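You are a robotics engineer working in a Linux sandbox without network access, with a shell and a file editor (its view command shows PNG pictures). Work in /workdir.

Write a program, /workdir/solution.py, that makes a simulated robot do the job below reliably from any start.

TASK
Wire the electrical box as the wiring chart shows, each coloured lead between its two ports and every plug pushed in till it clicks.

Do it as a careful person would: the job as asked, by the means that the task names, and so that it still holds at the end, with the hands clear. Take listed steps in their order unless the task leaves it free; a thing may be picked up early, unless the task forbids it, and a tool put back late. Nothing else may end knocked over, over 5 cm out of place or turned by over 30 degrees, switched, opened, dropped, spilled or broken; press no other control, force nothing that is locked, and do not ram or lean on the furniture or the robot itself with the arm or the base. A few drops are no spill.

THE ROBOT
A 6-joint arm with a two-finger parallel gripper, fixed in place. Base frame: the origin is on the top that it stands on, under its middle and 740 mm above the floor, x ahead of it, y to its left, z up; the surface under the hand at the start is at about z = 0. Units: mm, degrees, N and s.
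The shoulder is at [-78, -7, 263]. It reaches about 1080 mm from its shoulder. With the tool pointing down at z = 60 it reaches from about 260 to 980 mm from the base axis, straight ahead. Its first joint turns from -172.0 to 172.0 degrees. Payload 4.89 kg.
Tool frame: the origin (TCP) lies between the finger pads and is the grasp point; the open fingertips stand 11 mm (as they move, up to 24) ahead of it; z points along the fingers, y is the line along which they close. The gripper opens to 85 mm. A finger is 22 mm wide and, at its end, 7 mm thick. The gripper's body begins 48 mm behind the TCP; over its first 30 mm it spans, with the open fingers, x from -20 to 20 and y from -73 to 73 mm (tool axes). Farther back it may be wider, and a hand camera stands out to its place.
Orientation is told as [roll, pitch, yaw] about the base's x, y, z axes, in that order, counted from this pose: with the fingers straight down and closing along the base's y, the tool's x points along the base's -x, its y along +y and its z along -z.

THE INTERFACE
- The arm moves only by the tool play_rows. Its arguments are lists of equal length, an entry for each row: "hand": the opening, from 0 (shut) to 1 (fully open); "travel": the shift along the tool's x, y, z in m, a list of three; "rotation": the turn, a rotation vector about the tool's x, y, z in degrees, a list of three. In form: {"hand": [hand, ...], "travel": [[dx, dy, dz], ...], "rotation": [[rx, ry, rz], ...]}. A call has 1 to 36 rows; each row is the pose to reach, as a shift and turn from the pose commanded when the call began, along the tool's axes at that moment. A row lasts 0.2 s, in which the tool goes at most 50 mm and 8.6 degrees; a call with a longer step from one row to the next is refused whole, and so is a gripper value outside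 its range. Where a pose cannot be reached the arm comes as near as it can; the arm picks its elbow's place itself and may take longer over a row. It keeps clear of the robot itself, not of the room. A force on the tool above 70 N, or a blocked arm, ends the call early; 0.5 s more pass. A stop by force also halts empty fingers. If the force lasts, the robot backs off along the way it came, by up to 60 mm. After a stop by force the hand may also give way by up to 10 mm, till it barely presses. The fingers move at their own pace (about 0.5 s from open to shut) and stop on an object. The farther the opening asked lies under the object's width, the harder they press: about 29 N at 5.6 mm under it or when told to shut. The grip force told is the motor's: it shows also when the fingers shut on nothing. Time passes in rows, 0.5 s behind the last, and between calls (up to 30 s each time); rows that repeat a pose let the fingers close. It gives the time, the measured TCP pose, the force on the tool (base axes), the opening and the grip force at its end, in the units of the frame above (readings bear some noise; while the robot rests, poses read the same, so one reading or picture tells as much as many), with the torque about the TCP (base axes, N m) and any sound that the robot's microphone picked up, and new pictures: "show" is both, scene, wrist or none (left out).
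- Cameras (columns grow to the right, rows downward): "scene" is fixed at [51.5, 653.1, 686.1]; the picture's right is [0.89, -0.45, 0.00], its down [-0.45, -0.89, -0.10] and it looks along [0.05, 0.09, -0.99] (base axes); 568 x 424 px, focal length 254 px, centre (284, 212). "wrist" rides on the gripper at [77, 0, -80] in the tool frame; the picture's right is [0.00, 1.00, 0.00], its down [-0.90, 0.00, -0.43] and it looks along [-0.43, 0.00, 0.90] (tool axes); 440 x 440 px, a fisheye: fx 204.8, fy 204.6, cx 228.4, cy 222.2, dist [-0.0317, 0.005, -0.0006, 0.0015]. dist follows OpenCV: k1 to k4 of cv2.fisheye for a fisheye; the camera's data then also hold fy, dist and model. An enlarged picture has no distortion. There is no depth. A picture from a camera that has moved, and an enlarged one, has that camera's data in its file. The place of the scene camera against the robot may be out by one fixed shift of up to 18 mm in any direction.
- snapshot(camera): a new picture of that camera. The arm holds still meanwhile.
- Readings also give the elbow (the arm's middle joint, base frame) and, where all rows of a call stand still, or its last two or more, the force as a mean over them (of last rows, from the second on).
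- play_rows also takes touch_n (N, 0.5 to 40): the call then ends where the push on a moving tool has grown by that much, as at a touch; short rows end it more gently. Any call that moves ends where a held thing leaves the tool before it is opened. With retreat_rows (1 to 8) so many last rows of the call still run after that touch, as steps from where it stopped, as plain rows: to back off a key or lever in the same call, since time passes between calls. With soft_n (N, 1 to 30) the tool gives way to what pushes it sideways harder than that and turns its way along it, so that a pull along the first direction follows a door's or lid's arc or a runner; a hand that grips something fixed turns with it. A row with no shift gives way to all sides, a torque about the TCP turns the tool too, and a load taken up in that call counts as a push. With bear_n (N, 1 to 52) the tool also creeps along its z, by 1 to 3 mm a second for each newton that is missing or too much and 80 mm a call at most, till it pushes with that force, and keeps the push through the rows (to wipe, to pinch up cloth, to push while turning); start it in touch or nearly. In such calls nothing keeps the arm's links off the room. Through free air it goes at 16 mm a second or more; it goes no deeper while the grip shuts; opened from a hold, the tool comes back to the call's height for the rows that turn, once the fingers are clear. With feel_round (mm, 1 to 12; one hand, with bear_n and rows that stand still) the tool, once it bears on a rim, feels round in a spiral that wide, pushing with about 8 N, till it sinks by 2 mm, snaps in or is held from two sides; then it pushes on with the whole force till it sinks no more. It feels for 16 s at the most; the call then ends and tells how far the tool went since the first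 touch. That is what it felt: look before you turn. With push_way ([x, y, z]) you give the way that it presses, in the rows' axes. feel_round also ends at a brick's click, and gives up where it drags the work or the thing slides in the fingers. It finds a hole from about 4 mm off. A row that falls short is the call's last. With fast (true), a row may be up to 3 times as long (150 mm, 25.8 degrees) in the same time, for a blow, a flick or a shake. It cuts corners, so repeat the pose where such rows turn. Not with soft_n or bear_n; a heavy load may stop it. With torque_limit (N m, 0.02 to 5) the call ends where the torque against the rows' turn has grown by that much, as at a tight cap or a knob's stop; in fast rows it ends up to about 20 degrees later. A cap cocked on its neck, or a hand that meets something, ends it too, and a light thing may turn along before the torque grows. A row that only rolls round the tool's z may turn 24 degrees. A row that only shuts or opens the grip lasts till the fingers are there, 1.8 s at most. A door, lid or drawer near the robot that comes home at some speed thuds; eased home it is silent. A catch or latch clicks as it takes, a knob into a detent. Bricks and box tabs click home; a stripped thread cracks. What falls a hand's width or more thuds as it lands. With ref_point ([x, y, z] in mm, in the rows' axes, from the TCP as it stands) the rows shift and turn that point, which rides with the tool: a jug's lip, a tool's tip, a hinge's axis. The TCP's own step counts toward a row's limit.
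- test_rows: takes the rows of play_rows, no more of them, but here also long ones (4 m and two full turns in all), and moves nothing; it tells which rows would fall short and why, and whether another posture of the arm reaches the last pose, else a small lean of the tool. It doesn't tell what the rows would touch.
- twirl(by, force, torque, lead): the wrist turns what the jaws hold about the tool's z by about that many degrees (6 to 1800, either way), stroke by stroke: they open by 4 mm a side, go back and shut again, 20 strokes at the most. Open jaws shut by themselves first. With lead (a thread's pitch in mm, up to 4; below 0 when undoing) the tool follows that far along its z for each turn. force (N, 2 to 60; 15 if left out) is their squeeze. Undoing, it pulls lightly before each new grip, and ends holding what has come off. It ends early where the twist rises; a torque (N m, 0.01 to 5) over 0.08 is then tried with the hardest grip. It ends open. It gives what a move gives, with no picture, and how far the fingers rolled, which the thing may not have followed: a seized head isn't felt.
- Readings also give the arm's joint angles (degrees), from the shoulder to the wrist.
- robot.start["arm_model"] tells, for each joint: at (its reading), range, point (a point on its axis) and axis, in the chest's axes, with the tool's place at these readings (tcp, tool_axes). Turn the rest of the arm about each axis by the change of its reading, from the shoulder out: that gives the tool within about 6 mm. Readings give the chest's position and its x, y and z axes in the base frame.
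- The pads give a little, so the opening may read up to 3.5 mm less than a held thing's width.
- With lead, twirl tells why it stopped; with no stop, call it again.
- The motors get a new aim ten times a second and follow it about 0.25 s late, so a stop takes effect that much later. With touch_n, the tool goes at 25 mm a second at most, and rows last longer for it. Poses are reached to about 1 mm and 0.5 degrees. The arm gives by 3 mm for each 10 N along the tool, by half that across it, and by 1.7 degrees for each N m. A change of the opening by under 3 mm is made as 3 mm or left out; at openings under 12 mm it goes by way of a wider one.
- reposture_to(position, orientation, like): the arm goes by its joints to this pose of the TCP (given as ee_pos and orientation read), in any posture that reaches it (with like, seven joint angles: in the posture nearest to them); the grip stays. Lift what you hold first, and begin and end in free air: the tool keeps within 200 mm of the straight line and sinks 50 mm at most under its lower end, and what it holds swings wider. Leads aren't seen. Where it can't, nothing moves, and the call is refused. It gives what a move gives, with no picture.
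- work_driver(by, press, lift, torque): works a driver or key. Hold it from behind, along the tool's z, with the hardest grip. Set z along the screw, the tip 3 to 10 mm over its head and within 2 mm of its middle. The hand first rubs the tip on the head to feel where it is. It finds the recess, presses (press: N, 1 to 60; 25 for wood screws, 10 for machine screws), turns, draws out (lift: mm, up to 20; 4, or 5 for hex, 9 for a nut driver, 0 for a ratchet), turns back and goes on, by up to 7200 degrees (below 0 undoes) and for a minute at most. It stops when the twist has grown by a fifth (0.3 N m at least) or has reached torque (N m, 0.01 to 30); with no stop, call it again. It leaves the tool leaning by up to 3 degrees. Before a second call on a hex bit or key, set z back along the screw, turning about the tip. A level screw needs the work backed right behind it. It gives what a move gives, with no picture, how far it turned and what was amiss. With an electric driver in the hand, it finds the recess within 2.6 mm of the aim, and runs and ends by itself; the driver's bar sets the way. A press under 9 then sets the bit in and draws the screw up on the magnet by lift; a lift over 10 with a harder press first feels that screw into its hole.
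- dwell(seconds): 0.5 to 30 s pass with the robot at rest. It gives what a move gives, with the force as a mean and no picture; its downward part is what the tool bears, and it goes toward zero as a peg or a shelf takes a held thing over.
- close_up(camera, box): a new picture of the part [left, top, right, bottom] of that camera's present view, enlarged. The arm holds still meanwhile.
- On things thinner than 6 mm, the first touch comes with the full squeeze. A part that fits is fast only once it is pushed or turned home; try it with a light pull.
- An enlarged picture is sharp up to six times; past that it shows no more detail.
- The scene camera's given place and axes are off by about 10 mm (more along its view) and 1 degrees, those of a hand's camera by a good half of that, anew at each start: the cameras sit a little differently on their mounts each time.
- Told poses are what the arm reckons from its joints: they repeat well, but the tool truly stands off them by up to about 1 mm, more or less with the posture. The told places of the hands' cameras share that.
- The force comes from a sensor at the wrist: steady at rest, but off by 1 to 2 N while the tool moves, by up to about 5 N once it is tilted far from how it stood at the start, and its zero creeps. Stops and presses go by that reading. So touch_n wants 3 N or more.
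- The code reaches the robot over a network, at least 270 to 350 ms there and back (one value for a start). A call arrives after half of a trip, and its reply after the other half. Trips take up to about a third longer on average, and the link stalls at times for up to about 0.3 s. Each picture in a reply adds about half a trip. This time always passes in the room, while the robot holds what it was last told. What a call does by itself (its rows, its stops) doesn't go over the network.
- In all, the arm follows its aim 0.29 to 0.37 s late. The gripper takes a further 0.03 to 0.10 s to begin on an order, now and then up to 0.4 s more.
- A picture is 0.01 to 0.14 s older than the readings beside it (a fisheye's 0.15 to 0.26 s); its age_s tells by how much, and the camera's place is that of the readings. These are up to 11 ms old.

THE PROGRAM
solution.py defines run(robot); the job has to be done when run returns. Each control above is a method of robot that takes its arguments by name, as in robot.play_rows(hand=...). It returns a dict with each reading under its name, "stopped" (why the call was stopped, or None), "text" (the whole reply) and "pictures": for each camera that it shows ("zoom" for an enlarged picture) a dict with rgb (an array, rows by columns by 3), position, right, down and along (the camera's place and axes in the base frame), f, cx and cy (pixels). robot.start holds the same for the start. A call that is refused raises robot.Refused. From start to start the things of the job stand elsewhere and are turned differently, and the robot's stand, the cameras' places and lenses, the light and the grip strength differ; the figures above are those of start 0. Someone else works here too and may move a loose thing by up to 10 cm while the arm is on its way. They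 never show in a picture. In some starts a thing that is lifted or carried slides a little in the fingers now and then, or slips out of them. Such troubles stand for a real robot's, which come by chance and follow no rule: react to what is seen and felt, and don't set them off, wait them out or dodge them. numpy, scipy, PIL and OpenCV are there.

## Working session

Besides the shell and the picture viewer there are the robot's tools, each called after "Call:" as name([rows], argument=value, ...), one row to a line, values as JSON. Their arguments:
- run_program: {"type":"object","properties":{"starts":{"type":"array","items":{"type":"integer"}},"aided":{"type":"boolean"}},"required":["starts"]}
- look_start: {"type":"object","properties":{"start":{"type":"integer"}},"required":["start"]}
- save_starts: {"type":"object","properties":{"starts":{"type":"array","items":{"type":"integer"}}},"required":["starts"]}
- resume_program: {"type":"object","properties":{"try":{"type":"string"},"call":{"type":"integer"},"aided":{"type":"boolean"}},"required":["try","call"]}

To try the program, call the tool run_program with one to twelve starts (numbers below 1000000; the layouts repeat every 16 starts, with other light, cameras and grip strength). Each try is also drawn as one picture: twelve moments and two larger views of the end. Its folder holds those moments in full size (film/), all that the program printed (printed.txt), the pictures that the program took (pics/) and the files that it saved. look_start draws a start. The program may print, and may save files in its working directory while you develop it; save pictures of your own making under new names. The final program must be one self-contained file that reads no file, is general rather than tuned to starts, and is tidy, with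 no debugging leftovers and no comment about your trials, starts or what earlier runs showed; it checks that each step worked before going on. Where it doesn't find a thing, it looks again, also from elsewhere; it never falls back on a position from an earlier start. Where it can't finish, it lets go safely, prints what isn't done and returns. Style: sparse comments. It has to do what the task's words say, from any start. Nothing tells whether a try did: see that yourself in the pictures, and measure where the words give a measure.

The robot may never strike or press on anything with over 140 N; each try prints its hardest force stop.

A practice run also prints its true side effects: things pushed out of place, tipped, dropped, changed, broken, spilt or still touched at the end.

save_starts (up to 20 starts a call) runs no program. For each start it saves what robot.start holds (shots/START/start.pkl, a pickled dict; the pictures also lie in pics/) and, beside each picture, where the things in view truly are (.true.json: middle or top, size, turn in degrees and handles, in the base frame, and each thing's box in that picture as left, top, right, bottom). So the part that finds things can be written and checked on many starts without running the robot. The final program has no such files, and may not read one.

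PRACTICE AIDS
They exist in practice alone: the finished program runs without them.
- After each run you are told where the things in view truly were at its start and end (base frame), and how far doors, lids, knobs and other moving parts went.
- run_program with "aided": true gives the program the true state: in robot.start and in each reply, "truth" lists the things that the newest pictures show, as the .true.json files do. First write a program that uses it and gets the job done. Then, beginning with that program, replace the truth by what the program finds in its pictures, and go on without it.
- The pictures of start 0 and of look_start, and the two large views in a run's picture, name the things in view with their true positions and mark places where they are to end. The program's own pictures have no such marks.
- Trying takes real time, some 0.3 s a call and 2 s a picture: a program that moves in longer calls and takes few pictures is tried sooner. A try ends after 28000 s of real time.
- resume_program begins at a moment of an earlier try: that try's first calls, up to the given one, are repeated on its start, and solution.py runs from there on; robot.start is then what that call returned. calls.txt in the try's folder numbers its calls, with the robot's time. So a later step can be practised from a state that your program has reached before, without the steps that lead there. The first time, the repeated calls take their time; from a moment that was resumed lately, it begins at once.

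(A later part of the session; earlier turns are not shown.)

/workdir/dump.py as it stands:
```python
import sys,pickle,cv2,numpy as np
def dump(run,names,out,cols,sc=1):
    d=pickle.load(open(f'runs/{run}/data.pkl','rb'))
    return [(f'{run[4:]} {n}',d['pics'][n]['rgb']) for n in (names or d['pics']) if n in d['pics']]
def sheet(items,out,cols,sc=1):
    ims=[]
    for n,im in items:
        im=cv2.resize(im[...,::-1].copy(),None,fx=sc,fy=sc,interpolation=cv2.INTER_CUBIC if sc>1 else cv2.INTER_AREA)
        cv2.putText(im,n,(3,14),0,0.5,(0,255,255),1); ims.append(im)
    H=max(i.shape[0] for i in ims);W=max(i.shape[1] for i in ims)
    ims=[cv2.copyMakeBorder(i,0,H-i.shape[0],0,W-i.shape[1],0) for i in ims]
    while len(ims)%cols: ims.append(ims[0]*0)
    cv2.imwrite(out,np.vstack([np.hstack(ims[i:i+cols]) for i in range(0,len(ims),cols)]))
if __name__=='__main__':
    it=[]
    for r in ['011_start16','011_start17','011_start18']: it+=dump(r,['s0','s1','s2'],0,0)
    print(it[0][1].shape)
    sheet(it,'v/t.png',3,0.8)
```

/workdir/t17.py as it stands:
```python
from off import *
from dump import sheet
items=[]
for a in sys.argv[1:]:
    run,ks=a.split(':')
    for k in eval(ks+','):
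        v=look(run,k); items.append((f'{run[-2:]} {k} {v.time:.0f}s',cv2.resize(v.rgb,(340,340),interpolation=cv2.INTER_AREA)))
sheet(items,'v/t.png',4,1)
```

Call:
run_program(starts=[163,164,165,166,167,168,169,170,171,172,173,174])

```text
start 163: the program ran to its end; ended at 905 s after 538 calls; force stops 0; side effects: none; picture: runs/060_start163/film.png
truly, at the start (base frame, mm): green lead middle [913.0, -106.0, 3.0]; green plug middle [872.0, -206.0, 7.0], turned 144.0 degrees; green plug middle [830.0, -175.0, 7.0], turned 144.0 degrees; red lead middle [831.0, 21.0, 3.0]; red plug middle [811.0, -84.0, 7.0], turned 155.0 degrees; red plug middle [764.0, -62.0, 7.0], turned 155.0 degrees; orange lead middle [716.0, -39.0, 3.0]; orange plug middle [738.0, -144.0, 7.0], turned 178.0 degrees; orange plug middle [686.0, -142.0, 7.0], turned 178.0 degrees; yellow lead middle [565.0, -8.0, 3.0]; yellow plug middle [587.0, -113.0, 7.0], turned 178.0 degrees; yellow plug middle [535.0, -111.0, 7.0], turned 178.0 degrees; blue lead middle [310.0, -76.0, 3.0]; blue plug middle [392.0, -146.0, 7.0], turned -145.0 degrees; blue plug middle [349.0, -176.0, 7.0], turned -145.0 degrees; white lead middle [188.0, -131.0, 3.0]
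truly, at the end (base frame, mm): green lead middle [509.0, -115.0, 47.0]; green plug middle [562.0, -209.0, 106.0], turned -180.0 degrees; green plug middle [440.0, -209.0, 40.0], turned 180.0 degrees; red lead middle [738.0, -109.0, 61.0]; red plug middle [790.0, -209.0, 106.0], turned -180.0 degrees; red plug middle [696.0, -209.0, 40.0], turned -180.0 degrees; orange lead middle [444.0, -121.0, 50.0]; orange plug middle [410.0, -209.0, 106.0], turned -180.0 degrees; orange plug middle [504.0, -209.0, 40.0], turned -180.0 degrees; yellow lead middle [699.0, -120.0, 55.0]; yellow plug middle [638.0, -209.0, 106.0], turned 180.0 degrees; yellow plug middle [760.0, -209.0, 40.0], turned -180.0 degrees; blue lead middle [630.0, -115.0, 66.0]; blue plug middle [714.0, -209.0, 106.0], turned -180.0 degrees; blue plug middle [568.0, -209.0, 40.0], turned -180.0 degrees; white lead middle [566.0, -125.0, 59.0]
All six leads are plugged in as the chart shows.

start 164: the program ran to its end; ended at 755 s after 442 calls; force stops 0; side effects: none; picture: runs/060_start164/film.png
truly, at the start (base frame, mm): green lead middle [364.0, 85.0, 4.0]; green plug middle [306.0, 177.0, 7.0], turned 16.0 degrees; green plug middle [356.0, 191.0, 7.0], turned 16.0 degrees; red lead middle [401.0, 11.0, 3.0]; red plug middle [369.0, 113.0, 7.0], turned 3.0 degrees; red plug middle [421.0, 116.0, 7.0], turned 3.0 degrees; orange lead middle [535.0, -19.0, 3.0]; orange plug middle [496.0, 80.0, 7.0], turned 7.0 degrees; orange plug middle [548.0, 87.0, 7.0], turned 7.0 degrees; yellow lead middle [843.0, 15.0, 3.0]; yellow plug middle [805.0, 115.0, 7.0], turned 7.0 degrees; yellow plug middle [856.0, 122.0, 7.0], turned 7.0 degrees; blue lead middle [781.0,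 -85.0, 3.0]; blue plug middle [797.0, 22.0, 7.0], turned -22.0 degrees; blue plug middle [845.0, 2.0, 7.0], turned -22.0 degrees; white lead middle [989.0, 60.0, 3.0]
truly, at the end (base frame, mm): green lead middle [745.0, 77.0, 50.0]; green plug middle [810.0, 159.0, 40.0], turned 0.0 degrees; green plug middle [688.0, 159.0, 106.0], turned 0.0 degrees; red lead middle [508.0, 71.0, 50.0]; red plug middle [554.0, 159.0, 40.0], turned 0.0 degrees; red plug middle [460.0, 159.0, 106.0], turned 0.0 degrees; orange lead middle [790.0, 60.0, 60.0]; orange plug middle [746.0, 159.0, 40.0], turned 0.0 degrees; orange plug middle [840.0, 159.0, 106.0], turned 0.0 degrees; yellow lead middle [550.0, 63.0, 56.0]; yellow plug middle [490.0, 159.0, 40.0], turned 0.0 degrees; yellow plug middle [612.0, 159.0, 106.0], turned 0.0 degrees; blue lead middle [601.0, 73.0, 51.0]; blue plug middle [682.0, 159.0, 40.0], turned 0.0 degrees; blue plug middle [536.0, 159.0, 106.0], turned 0.0 degrees; white lead middle [697.0, 67.0, 49.0]
All six leads are plugged in as the chart shows.

start 165: the program ran to its end; ended at 794 s after 448 calls; force stops 0; side effects: none; picture: runs/060_start165/film.png
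truly, at the start (base frame, mm): green lead middle [978.0, -83.0, 3.0]; green plug middle [1014.0, -184.0, 7.0], turned -175.0 degrees; green plug middle [962.0, -189.0, 7.0], turned -175.0 degrees; red lead middle [776.0, -67.0, 3.0]; red plug middle [810.0, -143.0, 7.0], turned -145.0 degrees; red plug middle [767.0, -173.0, 7.0], turned -145.0 degrees; orange lead middle [723.0, 7.0, 3.0]; orange plug middle [760.0, -93.0, 7.0], turned -173.0 degrees; orange plug middle [709.0, -99.0, 7.0], turned -173.0 degrees; yellow lead middle [571.0, 2.0, 3.0]; yellow plug middle [649.0, -71.0, 7.0], turned -147.0 degrees; yellow plug middle [605.0, -99.0, 7.0], turned -147.0 degrees; blue lead middle [427.0, 21.0, 3.0]; blue plug middle [477.0, -65.0, 7.0], turned -170.0 degrees; blue plug middle [428.0, -94.0, 7.0], turned -170.0 degrees; white lead middle [408.0, 20.0, 6.0]
truly, at the end (base frame, mm): green lead middle [558.0, -115.0, 47.0]; green plug middle [612.0, -209.0, 106.0], turned -180.0 degrees; green plug middle [490.0, -209.0, 40.0], turned 180.0 degrees; red lead middle [829.0, -133.0, 47.0]; red plug middle [840.0, -209.0, 106.0], turned 180.0 degrees; red plug middle [746.0, -209.0, 40.0], turned -180.0 degrees; orange lead middle [494.0, -122.0, 48.0]; orange plug middle [460.0, -209.0, 106.0], turned 180.0 degrees; orange plug middle [554.0, -209.0, 40.0], turned -180.0 degrees; yellow lead middle [735.0, -127.0, 47.0]; yellow plug middle [688.0, -209.0, 106.0], turned 180.0 degrees; yellow plug middle [810.0, -209.0, 40.0], turned -180.0 degrees; blue lead middle [698.0, -118.0, 47.0]; blue plug middle [764.0, -209.0, 106.0], turned -180.0 degrees; blue plug middle [618.0, -209.0, 40.0], turned 180.0 degrees; white lead middle [598.0, -128.0, 46.0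]
All six leads are plugged in as the chart shows.

start 166: the program ran to its end; ended at 852 s after 477 calls; force stops 0; side effects: none; picture: runs/060_start166/film.png
truly, at the start (base frame, mm): green lead middle [309.0, 60.0, 3.0]; green plug middle [318.0, 167.0, 7.0], turned -19.0 degrees; green plug middle [367.0, 150.0, 7.0], turned -19.0 degrees; red lead middle [494.0, -37.0, 3.0]; red plug middle [425.0, 46.0, 7.0], turned 26.0 degrees; red plug middle [472.0, 68.0, 7.0], turned 26.0 degrees; orange lead middle [582.0, 17.0, 3.0]; orange plug middle [592.0, 123.0, 7.0], turned -19.0 degrees; orange plug middle [641.0, 106.0, 7.0], turned -19.0 degrees; yellow lead middle [741.0, -22.0, 3.0]; yellow plug middle [704.0, 78.0, 7.0], turned 6.0 degrees; yellow plug middle [755.0, 84.0, 7.0], turned 6.0 degrees; blue lead middle [889.0, -39.0, 3.0]; blue plug middle [825.0, 47.0, 7.0], turned 23.0 degrees; blue plug middle [873.0, 67.0, 7.0], turned 23.0 degrees; white lead middle [888.0, 58.0, 4.0]
truly, at the end (base frame, mm): green lead middle [751.0, 74.0, 52.0]; green plug middle [810.0, 159.0, 40.0], turned 0.0 degrees; green plug middle [688.0, 159.0, 106.0], turned 0.0 degrees; red lead middle [495.0, 71.0, 50.0]; red plug middle [554.0, 159.0, 40.0], turned 0.0 degrees; red plug middle [460.0, 159.0, 106.0], turned 0.0 degrees; orange lead middle [794.0, 62.0, 53.0]; orange plug middle [746.0, 159.0, 40.0], turned 0.0 degrees; orange plug middle [840.0, 159.0, 106.0], turned 0.0 degrees; yellow lead middle [563.0, 75.0, 47.0]; yellow plug middle [612.0, 159.0, 106.0], turned 0.0 degrees; yellow plug middle [490.0, 159.0, 40.0], turned 0.0 degrees; blue lead middle [598.0, 78.0, 46.0]; blue plug middle [682.0, 159.0,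 40.0], turned 0.0 degrees; blue plug middle [536.0, 159.0, 106.0], turned 0.0 degrees; white lead middle [701.0, 79.0, 47.0]
All six leads are plugged in as the chart shows.

start 167: the program ran to its end; ended at 780 s after 449 calls; force stops 0; side effects: none; picture: runs/060_start167/film.png
truly, at the start (base frame, mm): green lead middle [-71.0, 869.0, 3.0]; green plug middle [21.0, 925.0, 7.0], turned -73.0 degrees; green plug middle [36.0, 875.0, 7.0], turned -73.0 degrees; red lead middle [84.0, 722.0, 11.0]; red plug middle [188.0, 712.0, 7.0], turned -108.0 degrees; red plug middle [172.0, 663.0, 7.0], turned -108.0 degrees; orange lead middle [0.0, 746.0, 3.0]; orange plug middle [107.0, 749.0, 7.0], turned -103.0 degrees; orange plug middle [96.0, 698.0, 7.0], turned -103.0 degrees; yellow lead middle [50.0, 474.0, 3.0]; yellow plug middle [128.0, 547.0, 7.0], turned -61.0 degrees; yellow plug middle [154.0, 501.0, 7.0], turned -61.0 degrees; blue lead middle [-52.0, 400.0, 3.0]; blue plug middle [27.0, 473.0, 7.0], turned -61.0 degrees; blue plug middle [52.0, 428.0, 7.0], turned -61.0 degrees; white lead middle [-4.0, 322.0, 3.0]
truly, at the end (base frame, mm): green lead middle [116.0, 508.0, 46.0]; green plug middle [209.0, 562.0, 106.0], turned -90.0 degrees; green plug middle [209.0, 440.0, 40.0], turned -90.0 degrees; red lead middle [112.0, 751.0, 55.0]; red plug middle [209.0, 790.0, 106.0], turned -90.0 degrees; red plug middle [209.0, 696.0, 40.0], turned -90.0 degrees; orange lead middle [122.0, 444.0, 48.0]; orange plug middle [209.0, 410.0, 106.0], turned -90.0 degrees; orange plug middle [209.0, 504.0, 40.0], turned -90.0 degrees; yellow lead middle [116.0, 693.0, 48.0]; yellow plug middle [209.0, 760.0, 40.0],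 turned -90.0 degrees; yellow plug middle [209.0, 638.0, 106.0], turned -90.0 degrees; blue lead middle [118.0, 648.0, 47.0]; blue plug middle [209.0, 714.0, 106.0], turned -90.0 degrees; blue plug middle [209.0, 568.0, 40.0], turned -90.0 degrees; white lead middle [125.0, 551.0, 48.0]
All six leads are plugged in as the chart shows.

start 168: the program ran to its end; ended at 808 s after 496 calls; force stops 0; side effects: none; picture: runs/060_start168/film.png
truly, at the start (base frame, mm): green lead middle [53.0, 857.0, 3.0]; green plug middle [147.0, 909.0, 7.0], turned -76.0 degrees; green plug middle [160.0, 858.0, 7.0], turned -76.0 degrees; red lead middle [-19.0, 781.0, 3.0]; red plug middle [88.0, 797.0, 7.0], turned -96.0 degrees; red plug middle [82.0, 745.0, 7.0], turned -96.0 degrees; orange lead middle [89.0, 573.0, 3.0]; orange plug middle [195.0, 566.0, 7.0], turned -106.0 degrees; orange plug middle [181.0, 516.0, 7.0], turned -106.0 degrees; yellow lead middle [101.0, 448.0, 4.0]; yellow plug middle [195.0, 435.0, 7.0], turned -115.0 degrees; yellow plug middle [173.0, 387.0, 7.0], turned -115.0 degrees; blue lead middle [-41.0, 523.0, 3.0]; blue plug middle [66.0, 536.0, 7.0], turned -97.0 degrees; blue plug middle [60.0, 485.0, 7.0], turned -97.0 degrees; white lead middle [-83.0, 395.0, 3.0]
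truly, at the end (base frame, mm): green lead middle [111.0, 501.0, 59.0]; green plug middle [209.0, 562.0, 106.0], turned -90.0 degrees; green plug middle [209.0, 440.0, 40.0], turned -90.0 degrees; red lead middle [112.0, 749.0, 51.0]; red plug middle [209.0, 790.0, 106.0], turned -90.0 degrees; red plug middle [209.0, 696.0, 40.0], turned -90.0 degrees; orange lead middle [120.0, 459.0, 52.0]; orange plug middle [209.0, 410.0, 106.0], turned -90.0 degrees; orange plug middle [209.0, 504.0, 40.0], turned -90.0 degrees; yellow lead middle [131.0, 706.0, 54.0]; yellow plug middle [209.0, 638.0, 106.0], turned -90.0 degrees; yellow plug middle [209.0, 760.0, 40.0], turned -90.0 degrees; blue lead middle [113.0, 632.0, 76.0]; blue plug middle [209.0, 714.0, 106.0], turned -90.0 degrees; blue plug middle [209.0, 568.0, 40.0], turned -90.0 degrees; white lead middle [123.0, 569.0, 65.0]
All six leads are plugged in as the chart shows.

start 169: the program ran to its end; ended at 901 s after 566 calls; force stops 0; side effects: none; picture: runs/060_start169/film.png
truly, at the start (base frame, mm): green lead middle [581.0, 489.0, 3.0]; green plug middle [662.0, 422.0, 7.0], turned -139.0 degrees; green plug middle [623.0, 388.0, 7.0], turned -139.0 degrees; red lead middle [476.0, 576.0, 3.0]; red plug middle [534.0, 485.0, 7.0], turned -162.0 degrees; red plug middle [484.0, 469.0, 7.0], turned -162.0 degrees; orange lead middle [418.0, 374.0, 3.0]; orange plug middle [525.0, 368.0, 7.0], turned -107.0 degrees; orange plug middle [509.0, 319.0, 7.0], turned -107.0 degrees; yellow lead middle [330.0, 229.0, 3.0]; yellow plug middle [407.0, 155.0, 7.0], turned -148.0 degrees; yellow plug middle [363.0, 127.0, 7.0], turned -148.0 degrees; blue lead middle [406.0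, 278.0, 3.0]; blue plug middle [509.0, 247.0, 7.0], turned -121.0 degrees; blue plug middle [482.0, 202.0, 7.0], turned -121.0 degrees; white lead middle [118.0, 280.0, 2.0]
truly, at the end (base frame, mm): green lead middle [415.0, 240.0, 46.0]; green plug middle [424.0, 128.0, 40.0], turned -135.0 degrees; green plug middle [510.0, 214.0, 106.0], turned -135.0 degrees; red lead middle [564.0, 409.0, 60.0]; red plug middle [671.0, 375.0, 106.0], turned -135.0 degrees; red plug middle [605.0, 309.0, 40.0], turned -135.0 degrees; orange lead middle [366.0, 194.0, 47.0]; orange plug middle [402.0, 107.0, 106.0], turned -135.0 degrees; orange plug middle [469.0, 173.0, 40.0], turned -135.0 degrees; yellow lead middle [544.0, 375.0, 58.0]; yellow plug middle [564.0, 268.0, 106.0], turned -135.0 degrees; yellow plug middle [650.0, 354.0, 40.0], turned -135.0 degrees; blue lead middle [491.0, 329.0, 70.0]; blue plug middle [618.0, 322.0, 106.0], turned -135.0 degrees; blue plug middle [514.0, 218.0, 40.0], turned -135.0 degrees; white lead middle [453.0, 278.0, 62.0]
All six leads are plugged in as the chart shows.

start 170: the program ran to its end; ended at 989 s after 570 calls; force stops 0; side effects: none; picture: runs/060_start170/film.png
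truly, at the start (base frame, mm): green lead middle [557.0, -617.0, 3.0]; green plug middle [509.0, -713.0, 7.0], turned 139.0 degrees; green plug middle [469.0, -680.0, 7.0], turned 139.0 degrees; red lead middle [632.0, -415.0, 3.0]; red plug middle [570.0, -503.0, 7.0], turned 131.0 degrees; red plug middle [536.0, -464.0, 7.0], turned 131.0 degrees; orange lead middle [522.0, -501.0, 3.0]; orange plug middle [478.0, -601.0, 7.0], turned 136.0 degrees; orange plug middle [440.0, -565.0, 7.0], turned 136.0 degrees; yellow lead middle [377.0, -399.0, 3.0]; yellow plug middle [327.0, -493.0, 7.0], turned 138.0 degrees; yellow plug middle [288.0, -459.0, 7.0], turned 138.0 degrees; blue lead middle [255.0, -306.0, 3.0]; blue plug middle [208.0, -389.0, 7.0], turned 153.0 degrees; blue plug middle [161.0, -365.0, 7.0], turned 153.0 degrees; white lead middle [333.0, -160.0, 3.0]
truly, at the end (base frame, mm): green lead middle [332.0, -436.0, 73.0]; green plug middle [234.0, -459.0, 40.0], turned 135.0 degrees; green plug middle [320.0, -545.0, 106.0], turned 135.0 degrees; red lead middle [514.0, -599.0, 59.0]; red plug middle [482.0, -707.0, 106.0], turned 135.0 degrees; red plug middle [415.0, -640.0, 40.0], turned 135.0 degrees; orange lead middle [298.0, -402.0, 45.0]; orange plug middle [213.0, -438.0, 106.0], turned 135.0 degrees; orange plug middle [279.0, -504.0, 40.0], turned 135.0 degrees; yellow lead middle [474.0, -580.0, 49.0]; yellow plug middle [374.0, -599.0, 106.0], turned 135.0 degrees; yellow plug middle [460.0, -685.0, 40.0], turned 135.0 degrees; blue lead middle [453.0, -551.0, 52.0]; blue plug middle [428.0, -653.0, 106.0], turned 135.0 degrees; blue plug middle [324.0, -550.0, 40.0], turned 135.0 degrees; white lead middle [368.0, -477.0,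 47.0]
All six leads are plugged in as the chart shows.

start 171: the program ran to its end; ended at 862 s after 506 calls; force stops 0; side effects: none; picture: runs/060_start171/film.png
truly, at the start (base frame, mm): green lead middle [623.0, -752.0, 3.0]; green plug middle [532.0, -809.0, 7.0], turned 108.0 degrees; green plug middle [516.0, -760.0, 7.0], turned 108.0 degrees; red lead middle [528.0, -660.0, 3.0]; red plug middle [444.0, -727.0, 7.0], turned 114.0 degrees; red plug middle [423.0, -679.0, 7.0], turned 114.0 degrees; orange lead middle [397.0, -516.0, 3.0]; orange plug middle [396.0, -624.0, 7.0], turned 164.0 degrees; orange plug middle [343.0, -609.0, 7.0], turned 165.0 degrees; yellow lead middle [411.0, -501.0, 6.0]; yellow plug middle [312.0, -544.0, 7.0], turned 99.0 degrees; yellow plug middle [304.0, -492.0, 7.0], turned 100.0 degrees; blue lead middle [267.0, -334.0, 3.0]; blue plug middle [224.0, -433.0, 7.0], turned 142.0 degrees; blue plug middle [183.0, -401.0, 7.0], turned 144.0 degrees; white lead middle [289.0, -248.0, 4.0]
truly, at the end (base frame, mm): green lead middle [278.0, -439.0, 51.0]; green plug middle [250.0, -545.0, 106.0], turned 135.0 degrees; green plug middle [163.0, -459.0, 40.0], turned 135.0 degrees; red lead middle [449.0, -621.0, 51.0]; red plug middle [344.0, -640.0, 40.0], turned 135.0 degrees; red plug middle [411.0, -707.0, 106.0], turned 135.0 degrees; orange lead middle [228.0, -400.0, 49.0]; orange plug middle [142.0, -438.0, 106.0], turned 135.0 degrees; orange plug middle [209.0, -504.0, 40.0], turned 135.0 degrees; yellow lead middle [404.0, -573.0, 54.0]; yellow plug middle [303.0, -599.0, 106.0], turned 135.0 degrees; yellow plug middle [390.0, -685.0, 40.0], turned 135.0 degrees; blue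 lead middle [363.0, -526.0, 67.0]; blue plug middle [357.0, -653.0, 106.0], turned 135.0 degrees; blue plug middle [254.0, -549.0, 40.0], turned 135.0 degrees; white lead middle [310.0, -488.0, 58.0]
All six leads are plugged in as the chart shows.

start 172: the program ran to its end; ended at 885 s after 540 calls; force stops 0; side effects: none; picture: runs/060_start172/film.png
truly, at the start (base frame, mm): green lead middle [964.0, -69.0, 3.0]; green plug middle [965.0, -177.0, 7.0], turned 167.0 degrees; green plug middle [915.0, -165.0, 7.0], turned 167.0 degrees; red lead middle [864.0, -18.0, 3.0]; red plug middle [840.0, -123.0, 7.0], turned 153.0 degrees; red plug middle [794.0, -99.0, 7.0], turned 153.0 degrees; orange lead middle [701.0, -13.0, 3.0]; orange plug middle [695.0, -120.0, 7.0], turned 163.0 degrees; orange plug middle [646.0, -105.0, 7.0], turned 163.0 degrees; yellow lead middle [609.0, -97.0, 8.0]; yellow plug middle [654.0, -192.0, 7.0], turned -167.0 degrees; yellow plug middle [603.0, -203.0, 7.0], turned -167.0 degrees; blue lead middle [485.0, -44.0, 3.0]; blue plug middle [504.0, -150.0, 7.0], turned 176.0 degrees; blue plug middle [452.0, -147.0, 7.0], turned 176.0 degrees; white lead middle [336.0, -75.0, 3.0]
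truly, at the end (base frame, mm): green lead middle [509.0, -116.0, 45.0]; green plug middle [562.0, -209.0, 106.0], turned -180.0 degrees; green plug middle [440.0, -209.0, 40.0], turned 180.0 degrees; red lead middle [739.0, -109.0, 61.0]; red plug middle [790.0, -209.0, 106.0], turned 180.0 degrees; red plug middle [696.0, -209.0, 40.0], turned -180.0 degrees; orange lead middle [445.0, -121.0, 48.0]; orange plug middle [410.0, -209.0, 106.0], turned 180.0 degrees; orange plug middle [504.0, -209.0, 40.0], turned -180.0 degrees; yellow lead middle [698.0, -124.0, 50.0]; yellow plug middle [638.0, -209.0, 106.0], turned 180.0 degrees; yellow plug middle [760.0, -209.0, 40.0], turned -180.0 degrees; blue lead middle [633.0, -113.0, 68.0]; blue plug middle [714.0, -209.0, 106.0], turned -180.0 degrees; blue plug middle [568.0, -209.0, 40.0], turned -180.0 degrees; white lead middle [568.0, -124.0, 61.0]
All six leads are plugged in as the chart shows.

start 173: the program ran to its end; ended at 946 s after 589 calls; force stops 0; side effects: none; picture: runs/060_start173/film.png
truly, at the start (base frame, mm): green lead middle [-8.0, 888.0, 3.0]; green plug middle [93.0, 925.0, 7.0], turned -84.0 degrees; green plug middle [98.0, 874.0, 7.0], turned -84.0 degrees; red lead middle [77.0, 725.0, 3.0]; red plug middle [184.0, 722.0, 7.0], turned -106.0 degrees; red plug middle [170.0, 672.0, 7.0], turned -106.0 degrees; orange lead middle [74.0, 583.0, 4.0]; orange plug middle [178.0, 591.0, 7.0], turned -95.0 degrees; orange plug middle [173.0, 539.0, 7.0], turned -95.0 degrees; yellow lead middle [-21.0, 607.0, 3.0]; yellow plug middle [83.0, 583.0, 7.0], turned -117.0 degrees; yellow plug middle [59.0, 537.0, 7.0], turned -117.0 degrees; blue lead middle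 [-2.0, 451.0, 3.0]; blue plug middle [104.0, 472.0, 7.0], turned -92.0 degrees; blue plug middle [102.0, 420.0, 7.0], turned -92.0 degrees; white lead middle [37.0, 297.0, 3.0]
truly, at the end (base frame, mm): green lead middle [116.0, 507.0, 46.0]; green plug middle [209.0, 562.0, 106.0], turned -90.0 degrees; green plug middle [209.0, 440.0, 40.0], turned -90.0 degrees; red lead middle [110.0, 738.0, 59.0]; red plug middle [209.0, 790.0, 106.0], turned -90.0 degrees; red plug middle [209.0, 696.0, 40.0], turned -90.0 degrees; orange lead middle [119.0, 454.0, 54.0]; orange plug middle [209.0, 410.0, 106.0], turned -90.0 degrees; orange plug middle [209.0, 504.0, 40.0], turned -90.0 degrees; yellow lead middle [123.0, 698.0, 52.0]; yellow plug middle [209.0, 638.0, 106.0], turned -90.0 degrees; yellow plug middle [209.0, 760.0, 40.0], turned -90.0 degrees; blue lead middle [118.0, 648.0, 48.0]; blue plug middle [209.0, 714.0, 106.0], turned -91.0 degrees; blue plug middle [209.0, 568.0, 40.0], turned -90.0 degrees; white lead middle [125.0, 550.0, 48.0]
All six leads are plugged in as the chart shows.

start 174: the program ran to its end; ended at 843 s after 501 calls; force stops 0; side effects: none; picture: runs/060_start174/film.png
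truly, at the start (base frame, mm): green lead middle [454.0, -178.0, 3.0]; green plug middle [456.0, -70.0, 7.0], turned -15.0 degrees; green plug middle [507.0, -84.0, 7.0], turned -15.0 degrees; red lead middle [450.0, -287.0, 4.0]; red plug middle [457.0, -180.0, 7.0], turned -18.0 degrees; red plug middle [507.0, -196.0, 7.0], turned -18.0 degrees; orange lead middle [669.0, -171.0, 4.0]; orange plug middle [617.0, -78.0, 7.0], turned 16.0 degrees; orange plug middle [667.0, -64.0, 7.0], turned 16.0 degrees; yellow lead middle [750.0, -171.0, 9.0]; yellow plug middle [761.0, -67.0, 7.0], turned -18.0 degrees; yellow plug middle [811.0, -84.0, 7.0], turned -18.0 degrees; blue lead middle [695.0, -243.0, 3.0]; blue plug middle [725.0, -140.0, 7.0], turned -31.0 degrees; blue plug middle [771.0, -166.0, 7.0], turned -30.0 degrees; white lead middle [1004.0, -246.0, 3.0]
truly, at the end (base frame, mm): green lead middle [739.0, -127.0, 46.0]; green plug middle [810.0, -41.0, 40.0], turned 0.0 degrees; green plug middle [688.0, -41.0, 106.0], turned 0.0 degrees; red lead middle [495.0, -129.0, 51.0]; red plug middle [554.0, -41.0, 40.0], turned 0.0 degrees; red plug middle [460.0, -41.0, 106.0], turned 0.0 degrees; orange lead middle [800.0, -134.0, 43.0]; orange plug middle [746.0, -41.0, 40.0], turned 0.0 degrees; orange plug middle [840.0, -41.0, 106.0], turned 0.0 degrees; yellow lead middle [553.0, -130.0, 44.0]; yellow plug middle [490.0, -41.0, 40.0], turned 0.0 degrees; yellow plug middle [612.0, -41.0, 106.0], turned 0.0 degrees; blue lead middle [593.0, -124.0, 45.0]; blue plug middle [682.0, -41.0, 40.0], turned 0.0 degrees; blue plug middle [536.0, -41.0, 106.0], turned 0.0 degrees; white lead middle [697.0, -133.0, 49.0]
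All six leads are plugged in as the chart shows.
```

```bash
cd /workdir; rm -rf src_060; cp -r src src_060; python3 rep.py 060; grep -h "gauge" runs/060*/log.txt | cut -c1-220 | awk 'NF>10'; cat runs/060_start163/printed.txt
```

```text
060_start163 |0o=4|1r=1|2y=0|3g=5|4w~|5w=2|6b~|7b=3|8g=9|9w=10|10b=7|13TUGy|14o=11|15y=8|16r=6 OK
060_start164 |0b=3|1o=4|2w=2|3y=0|4g=5|5r=1|6r=6|7y=8|8g=9|9w=10|10o=11|11b=7 OK
060_start165 |0o=4|1r=1|2y=0|3w=2|4b=3|5g=5|6y=8|7b=7|8w=10|9r=6|10g=9|11o=11 OK
060_start166 |0y=0|1o=4|2r=1|3w=2|4b=3|5g~|6g=5|7g=9|8b=7|9o=11|10w=10|11r=6|12y=8 OK
060_start167 |0y=0|1r=1|2b=3|3o=4|4g=5|5w=2|6g=9|7o=11|8b=7|9w=10|10r=6|11y=8 OK
060_start168 |0r=1|1y=0|2b=3|3g=5|4o~|5o=4|6w=2|7o=11|8g=9|9y~|10y=8|11w=10|12b=7|13r=6 OK
060_start169 |0r=1|1y=0|2b=3|3o=4|4w=2|5g=5|6g=9|7w~|8w=10|9o=11|10b=7|13TUGy|14y=8|15r=6 OK
060_start170 |0y=0|1o=4|2r=1|3w=2|4b SLID NOTIN~|5b=3|6g~|7g=5|8y=8|9g ROLL~|10g=9|11b=7|12o=11|13w noclose|14w=10|15r=6 OK
060_start171 |0y=0|1o=4|2r=1|3w=2|4b=3|5g~|6g=5|7w=10|8b=7|9g=9|10r~|11r=6|12o=11|13y=8 OK
060_start172 |0y SLID NOTIN nocarry STOPR STOPR|1y=0|2b=3|3o=4|4r=1|5g=5|6w~|7w=2|8y=8|9r=6|10g=9|11w=10|12o=11|13b=7 OK
060_start173 |0r=1|1o=4|2y=0|3w~|4w=2|5b=3|6g=5|7g=9|8b=7|9w=10|10y~|11y=8|12o~|13o=11|16TUGr|17r=6 OK
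060_start174 |0r=1|1g=5|2y=0|3b=3|4o=4|5w~|6w=2|7w=10|8y=8|9o~|10o=11|11b=7|12g=9|13r=6 OK
896s gauge 0:0.3/0.3/0.32 1:0.6/-0.6/0.48 2:0.6/-0.4/0.35 3:0.6/0.8/0.29 4:0.6/0.1/0.46 5:0.6/-5.0/0.36 6:0.7/0.0/0.45 7:0.7/-0.3/0.38 8:0.7/0.7/0.42 9:0.8/-0.5/0.46 10:0.8/-0.6/0.43 11:0.8/0.9/0.45
748s gauge 0:0.5/1.2/0.35 1:0.8/-0.5/0.49 2:0.6/0.7/0.30 3:0.6/-0.7/0.30 4:0.6/-0.7/0.45 5:0.9/-6.4/0.32 6:0.7/0.8/0.49 7:0.8/0.0/0.45 8:0.7/1.1/0.45 9:0.7/-0.1/0.46 10:0.6/-0.3/0.42 11:0.6/0.1/0.45
786s gauge 0:0.5/-0.5/0.30 1:0.7/-1.4/0.44 2:0.5/-0.5/0.31 3:0.7/-0.1/0.28 4:0.6/0.3/0.45 5:0.8/0.5/0.32 6:0.6/0.0/0.44 7:0.7/0.0/0.42 8:0.6/0.6/0.42 9:0.7/0.0/0.43 10:0.8/-0.9/0.41 11:0.7/-0.3/0.45
844s gauge 0:0.3/0.7/0.34 1:0.4/-0.8/0.49 2:0.4/1.3/0.30 3:0.6/-0.3/0.32 4:0.7/0.1/0.46 5:0.8/0.9/0.33 6:0.5/0.5/0.50 7:0.5/0.1/0.43 8:0.6/0.8/0.45 9:0.6/-0.1/0.47 10:0.8/0.1/0.43 11:1.1/-0.3/0.45
773s gauge 0:0.7/7.3/0.35 1:1.0/-0.9/0.48 2:0.8/-0.4/0.34 3:0.8/-0.4/0.34 4:0.9/-0.2/0.50 5:1.0/0.4/0.35 6:0.8/-0.3/0.49 7:0.9/-0.0/0.45 8:1.1/1.1/0.48 9:1.1/-0.5/0.45 10:1.0/-0.6/0.47 11:1.1/-1.4/0.49
800s gauge 0:0.6/1.3/0.35 1:0.5/-1.2/0.48 2:0.6/-0.5/0.33 3:0.3/-0.2/0.32 4:0.4/-0.2/0.48 5:0.4/-7.3/0.32 6:0.4/-0.3/0.48 7:0.6/0.3/0.43 8:0.4/0.4/0.48 9:0.5/-0.3/0.47 10:0.4/0.1/0.44 11:0.3/-0.5/0.47
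893s gauge 0:0.8/0.0/0.29 1:0.7/-0.8/0.48 2:0.7/-0.1/0.30 3:0.7/-0.4/0.30 4:0.5/-0.4/0.43 5:0.6/0.7/0.34 6:0.7/0.1/0.46 7:0.6/0.1/0.43 8:0.6/0.8/0.40 9:0.6/-0.6/0.46 10:0.7/-0.2/0.43 11:0.7/-1.0/0.45
981s gauge 0:0.4/1.2/0.31 1:0.6/-0.9/0.48 2:0.2/1.2/0.31 3:0.7/-1.0/0.29 4:0.4/-0.6/0.47 5:0.5/1.1/0.32 6:0.4/-0.1/0.47 7:0.5/0.1/0.43 8:0.5/0.7/0.45 9:0.6/0.1/0.46 10:0.7/-0.2/0.43 11:0.6/0.0/0.46
854s gauge 0:0.7/7.6/0.33 1:0.8/-1.5/0.45 2:0.8/-0.5/0.30 3:0.5/-0.0/0.28 4:0.7/-0.1/0.45 5:0.9/-6.2/0.33 6:0.9/1.0/0.47 7:0.8/0.2/0.43 8:0.6/0.9/0.43 9:0.8/-0.4/0.46 10:0.6/-0.9/0.42 11:1.0/-0.7/0.46
877s gauge 0:1.0/7.7/0.35 1:1.0/-0.3/0.49 2:1.0/-0.4/0.32 3:0.5/-1.7/0.32 4:0.7/-0.4/0.48 5:1.1/-1.3/0.32 6:0.8/0.7/0.49 7:0.9/0.3/0.46 8:0.9/0.7/0.48 9:0.8/-0.3/0.47 10:0.9/-0.2/0.45 11:1.0/-1.7/0.48
938s gauge 0:0.5/0.6/0.33 1:0.6/-1.2/0.46 2:0.7/-0.1/0.31 3:0.9/-0.6/0.30 4:0.9/0.4/0.47 5:0.9/0.5/0.30 6:0.6/0.1/0.47 7:0.7/-0.1/0.41 8:0.8/0.7/0.45 9:0.9/-0.2/0.46 10:0.9/-0.5/0.42 11:1.0/-0.5/0.46
835s gauge 0:0.5/0.5/0.36 1:0.7/-0.2/0.49 2:0.6/-0.9/0.31 3:0.6/0.0/0.31 4:0.5/-0.2/0.46 5:0.6/1.1/0.34 6:0.6/0.5/0.50 7:0.7/-0.3/0.43 8:0.6/0.2/0.47 9:0.5/-0.2/0.47 10:0.6/-0.3/0.43 11:0.5/-0.3/0.44
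All six leads are plugged in as the chart shows.
```

```bash
cd /workdir && grep -v "survey\|costs" runs/060_start172/log.txt | awk '$1+0<=190' | cut -c1-330; echo; grep -v "survey\|costs" runs/060_start170/log.txt | awk '$1+0>=320 && $1+0<=480' | cut -c1-300; grep -v "survey\|costs" runs/060_start170/log.txt | grep -B6 -A8 ROLL | cut -c1-260
```

```text
41s CAL [599.7 -219.2 0.80 -90.0] [6.1 -6.7 7.4 -0.46 0.19 -0.04] 0.14
56s chart [1 6 4 11 0 8 5 9 3 7 2 10] [93.0 -482.0 95.0]
60s next <yellow [-20.8 2.4 7.0 12.8 0.00 0.00] 1.04> 0
68s examine 16 <yellow [-21.2 2.1 7.0 12.4 0.00 0.00] 1.21>
72s grasp <yellow [-21.4 2.1 7.2 12.6 1.69 0.15] 0.56> 0.12 (0 35 0) -1.50 1.50 [0.00 0.00 45.0]
72s nearer 17 <yellow [-21.2 2.2 6.7 12.4 0.92 -0.56] 0.57>
78s width 17.9 [0.20 0.05 -0.66 0.17 0.00 0.16] [0.21 -0.22 0.21]
78s carry [-90.0 53.1 280.0 12.4] [-90.0 53.1 390.0 12.4] [-205.0 290.0 390.0 0.00] [-205.0 282.0 302.0 0.00] [-152.0 138.0 230.0 -15.0] [-116.0 75.0 165.0 -25.0] [-100.0 135.0 70.0 -10.0] [-44.0 160.0 47.5 0.00]
103s held 18 [7.9 -0.19 1.82 -0.08 -10.8 0.34] (0.30 0.35 0.38) 17.9
106s held 19 [-0.38 -0.37 0.20 0.30 0.02 0.14] (0.37 0.36 0.38) 17.9
113s push -16.3 [-7.6 0.10 -0.30] 
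115s press -13.3 [-21.1 -2.7 5.5]  [0.12 0.79 -0.08 -1.11 -0.14]
116s eased -13.0 [-4.9 0.00 1.20]
120s held 20 [-0.09 0.06 1.08 -0.10 -1.06 -0.32] (0.29 0.29 0.29) 17.9
128s push -13.6 [-3.1 1.00 -0.80] 
130s press -8.4 [-17.4 -1.89 4.7]  [0.53 -0.49 0.04 -0.77 -0.25]
132s eased -8.4 [-2.7 0.20 0.30]
135s held 21 [-11.2 0.33 -6.1 0.56 -43.1 -0.43] (0.29 0.47 0.27) 17.9
135s SLID
135s NOTIN
135s TROUBLE there is no way to carry the plug
141s STOP stopped in row 13: the arm was blocked (forearm on something [-106.2 159.7 51.4 139.9 64.0 0.36] [-98.2 160.5 56.6 68.8 55.5 -0.57] [1.20 0.10 1.00]
143s STOP stopped in row 3: the arm was blocked (forearm on something  [-138.5 160.1 67.8 210.9 72.3 0.05] [-103.3 161.1 57.5 74.4 56.2 -0.78] [1.40 -0.20 1.00]
157s next <yellow [-85.1 152.9 7.0 34.8 0.00 0.00] 0.98> 0
165s examine 26 <yellow [-85.7 151.1 7.0 37.9 0.00 0.00] 0.89>
168s grasp <yellow [-86.5 150.7 9.2 35.8 -18.2 5.9] 0.55> 0.22 (0 29 0) -1.50 1.50 [0.00 0.00 45.0]
168s nearer 27 <yellow [-87.9 150.2 12.0 36.6 -19.3 2.3] 0.57>
174s width 17.9 [0.11 0.32 0.16 0.17 0.13 0.00] [-0.13 -0.19 -0.02]
174s carry [-190.0 255.3 280.0 36.6] [-190.0 255.3 390.0 36.6] [-205.0 290.0 390.0 0.00] [-205.0 282.0 302.0 0.00] [-152.0 138.0 230.0 -15.0] [-116.0 75.0 165.0 -25.0] [-100.0 135.0 70.0 -10.0] [-44.0 160.0 47.5 0.00]

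320s push -19.0 [1.98 -1.41 -0.30] 
322s press -14.7 [-17.6 -3.4 7.1] heard: snap [0.55 -0.09 0.45 -1.74 0.20]
324s eased -14.7 [-8.1 -1.85 8.1]
328s SEATED 2
335s next <blue [-31.0 -279.1 7.0 16.1 0.00 0.00] 0.92> 3
342s examine 47 <blue [-30.2 -278.9 7.0 17.8 0.00 0.00] 1.17>
347s grasp <blue [-30.3 -279.0 7.1 17.9 0.48 -0.30] 0.49> 0.28 (0 35 0) -1.50 5.2 [0.00 0.00 45.0]
347s nearer 48 <blue [-30.1 -278.9 6.6 17.9 0.76 0.05] 0.49>
353s width 18.1 [-0.45 -0.14 0.09 0.02 -0.10 -0.08] [1.85 -1.68 0.28]
353s carry [-90.0 -236.2 280.0 17.9] [-90.0 -236.2 390.0 17.9] [-205.0 98.0 390.0 0.00] [-205.0 90.0 302.0 0.00] [-152.0 -54.0 230.0 -15.0] [-116.0 -117.0 165.0 -25.0] [-100.0 -57.0 70.0 -10.0] [-44.0 -32.0 47.5 0.00]
379s held 49 [1.50 0.00 -0.37 0.06 0.68 -0.03] (0.52 0.52 0.52) 18.1
384s push -24.8 [1.13 -1.27 0.00] 
387s held 50 [-0.57 0.11 -2.1 0.23 -1.85 -0.02] (0.47 0.54 0.54) 18.1
387s SLID
387s NOTIN
387s carry [-100.0 -32.0 70.0 0.00] [-80.0 -32.0 30.0 0.00]
400s STAGED
407s next <blue [-83.3 -31.1 7.0 30.7 0.00 0.00] 0.96> 3
414s examine 56 <blue [-83.5 -31.1 7.0 30.2 0.00 0.00] 1.13>
418s grasp <blue [-83.6 -31.1 7.2 30.3 -0.52 0.17] 0.47> 0.22 (0 29 0) -1.50 1.50 [0.00 0.00 45.0]
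418s nearer 57 <blue [-83.6 -31.1 7.1 30.2 -0.92 0.07] 0.48>
424s width 18.1 [0.15 -0.03 -0.14 0.21 0.10 -0.26] [1.54 -1.07 -0.37]
424s carry [-100.0 -32.0 70.0 0.00] [-44.0 -32.0 47.5 0.00]
431s held 58 [1.65 0.08 -0.15 0.46 -0.86 -0.28] (0.52 0.52 0.52) 18.1
440s push -18.5 [-10.6 -1.28 0.30] 
442s press -13.7 [-20.4 -2.3 4.0] heard: snap [0.65 -0.11 0.26 -0.96 -0.19]
443s eased -13.7 [-7.8 -1.35 3.8]
448s SEATED 3
454s next <green [-31.4 213.3 7.0 9.0 0.00 0.00] 1.00> 5
461s examine 64 <green [-30.8 213.9 7.0 7.3 0.00 0.00] 1.18>
465s grasp <green [-30.8 213.8 7.0 7.3 0.43 -0.18] 0.50> 3.4 (0 15 0) -13 5.2 [0.00 0.00 45.0]
465s nearer 65 <green [-30.8 213.8 6.5 7.3 0.46 0.24] 0.50>
471s width 18.1 [0.16 0.06 0.00 0.22 0.10 0.00] [1.03 -0.73 0.24]
471s carry [-90.0 213.8 280.0 7.3] [-90.0 213.8 390.0 7.3] [-205.0 -30.0 390.0 0.00] [-205.0 -38.0 302.0 0.00] [-152.0 -182.0 230.0 -15.0] [-116.0 -245.0 165.0 -25.0] [-100.0 -185.0 70.0 -10.0] [-80.0 -160.0 30.0 0.00]
633s width 14.1 [-0.28 0.03 -0.25 -0.20 0.20 0.00] [0.79 -0.64 0.02]
633s carry [-226.2 -109.6 45.0 136.7] [-270.0 -160.0 45.0 180.0] [-270.0 -160.0 40.0 180.0] [-270.0 -160.0 30.0 180.0]
643s WRING -1 [-159.9 -160.5 284.8 179.6 0.10 0.00] [0.92 -0.64 -0.20] None
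652s WRING -1 [-159.9 -160.0 284.8 -30.2 -0.30 0.00] [1.34 -0.64 -0.90] None
663s WRING -1 [-271.0 -160.3 30.0 179.7 0.10 -0.10] [0.21 -0.49 0.10] None
663s carry [-234.7 -160.2 45.0 179.7] [-265.0 -130.0 45.0 115.0] [-265.0 -130.0 40.0 115.0] [-265.0 -130.0 30.0 115.0] [-265.0 -130.0 35.0 76.2] [-265.0 -130.0 30.0 115.0]
674s ROLL -52.0
684s STAGED
694s next <green [-267.0 -132.3 7.0 98.1 0.00 0.00] 0.94> 9
702s examine 96 <green [-266.2 -129.7 7.0 96.1 0.00 0.00] 0.88>
707s grasp <green [-266.6 -132.8 13.5 96.9 -1.60 35.2] 0.48> 0.08 (0 35 0) -1.50 1.50 [0.00 0.00 45.0]
707s nearer 97 <green [-266.9 -131.7 11.0 97.9 0.12 36.4] 0.47>
713s width 18.5 [0.11 -0.10 0.49 0.12 0.25 0.21] [0.18 -0.70 -0.54]
713s carry [-231.8 -140.2 100.0 98.0] [-120.0 -38.0 143.5 0.00] [-79.0 -38.0 123.5 0.00] [-44.0 -38.0 113.5 0.00]
722s held 98 [1.98 -0.04 -2.7 -0.01 -0.94 -0.65] (0.41 0.41 0.41) 18.1
```

```bash
cd /workdir && python3 t17.py 060_start172:17,18,19,20,21,26,27; cat runs/060_start172/printed.txt; ls runs/060_start172 | grep -v look; grep -n "" runs/060_start172/calls.txt | sed -n 78,100p
```

```text
All six leads are plugged in as the chart shows.
calls.txt
film
film.png
log.txt
pics
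printed.txt
solution.py
78:78 133.6 s play_rows
79:79 135.3 s play_rows
80:80 135.7 s close_up
81:81 136.3 s test_rows
82:82 136.6 s test_rows
83:83 141.1 s play_rows
84:84 142.6 s play_rows
85:85 143.9 s play_rows
86:86 145.3 s play_rows
87:87 147.0 s play_rows
88:88 149.2 s play_rows
89:89 149.5 s test_rows
90:90 153.9 s play_rows
91:91 154.2 s close_up
92:92 154.8 s test_rows
93:93 156.9 s play_rows
94:94 157.3 s close_up
95:95 157.8 s close_up
96:96 158.4 s close_up
97:97 162.5 s test_rows
98:98 165.2 s play_rows
99:99 165.6 s close_up
100:100 166.5 s test_rows
```

View /workdir/v/t.png

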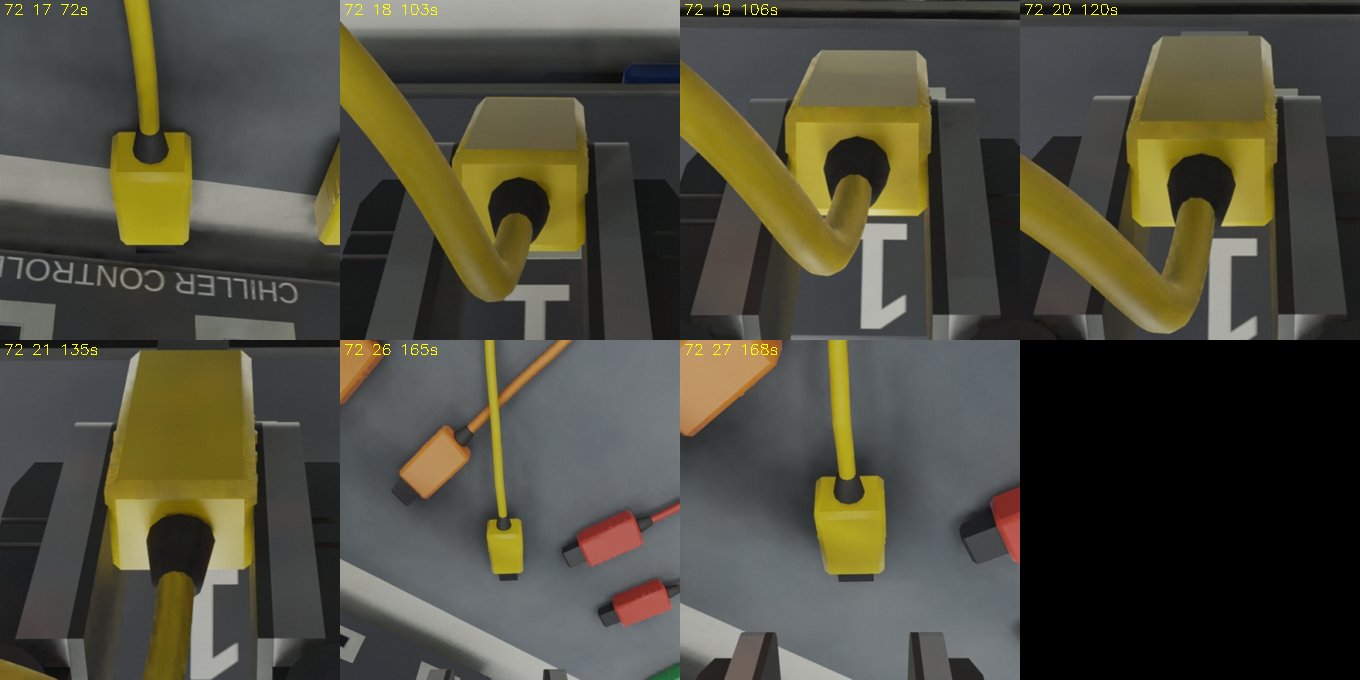

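```bash
cd /workdir && cat t50.py | head -30; sed -n 20,60p off.py; grep "held" runs/060_start172/log.txt | cut -c1-150
```

```text
from off import *
from dump import sheet
items=[]
for a in sys.argv[1:]:
    run,ks=a.split(':')
    for k in eval(ks+','):
        v=look(run,k); items.append((f'{run[-2:]} {k} {v.time:.0f}s',cv2.resize(v.rgb,(640,640),interpolation=cv2.INTER_CUBIC)))
sheet(items,'v/t.png',2,1)
    d['T']=T
    return d
RUNS=[os.path.basename(os.path.dirname(p)) for p in sorted(glob.glob('/workdir/runs/*/data.pkl'))]
def look(run,n):
    d=pickle.load(open(glob.glob(f'/workdir/runs/{run}*')[0]+f'/look{n:03d}.pkl','rb')); v=View(d['picture'],Frame(*d['frame']),d['mount']); v.pose=d['pose']; v.time=d['time']; return v
def nlooks(run): return len(glob.glob(f'/workdir/runs/{run}*/look*.pkl'))
103s held 18 [7.9 -0.19 1.82 -0.08 -10.8 0.34] (0.30 0.35 0.38) 17.9
106s held 19 [-0.38 -0.37 0.20 0.30 0.02 0.14] (0.37 0.36 0.38) 17.9
120s held 20 [-0.09 0.06 1.08 -0.10 -1.06 -0.32] (0.29 0.29 0.29) 17.9
135s held 21 [-11.2 0.33 -6.1 0.56 -43.1 -0.43] (0.29 0.47 0.27) 17.9
198s held 28 [0.52 -0.06 -0.78 0.35 0.16 -0.09] (0.58 0.58 0.58) 17.9
262s held 35 [1.21 -0.23 -0.56 0.30 3.9 0.35] (0.54 0.54 0.54) 17.9
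326s held 43 [0.38 -0.37 -0.53 0.36 -0.06 -0.02] (0.57 0.57 0.57) 17.9
387s held 51 [-0.08 -0.12 -0.42 0.40 -0.14 0.09] (0.55 0.55 0.55) 17.9
449s held 59 [-0.42 -0.09 -0.75 0.61 0.02 0.29] (0.50 0.50 0.50) 17.9
557s held 74 [1.24 -0.19 0.19 0.23 -2.4 -0.32] (0.58 0.57 0.57) 17.9
609s held 84 [0.37 0.14 -0.30 1.07 -0.07 0.38] (0.55 0.55 0.55) 17.9
660s held 92 [0.09 -0.02 -0.49 0.58 -0.40 -0.29] (0.49 0.50 0.49) 17.9
710s held 100 [1.87 -0.39 0.06 0.72 -0.49 0.09] (0.43 0.42 0.43) 17.9
756s held 108 [1.48 -0.19 0.78 0.66 -4.2 0.18] (0.63 0.63 0.63) 17.9
804s held 116 [0.93 -0.13 -0.24 0.33 0.54 0.22] (0.52 0.52 0.52) 17.9
854s held 124 [0.25 -0.29 -0.00 0.54 -1.70 -0.02] (0.48 0.48 0.48) 17.9
```

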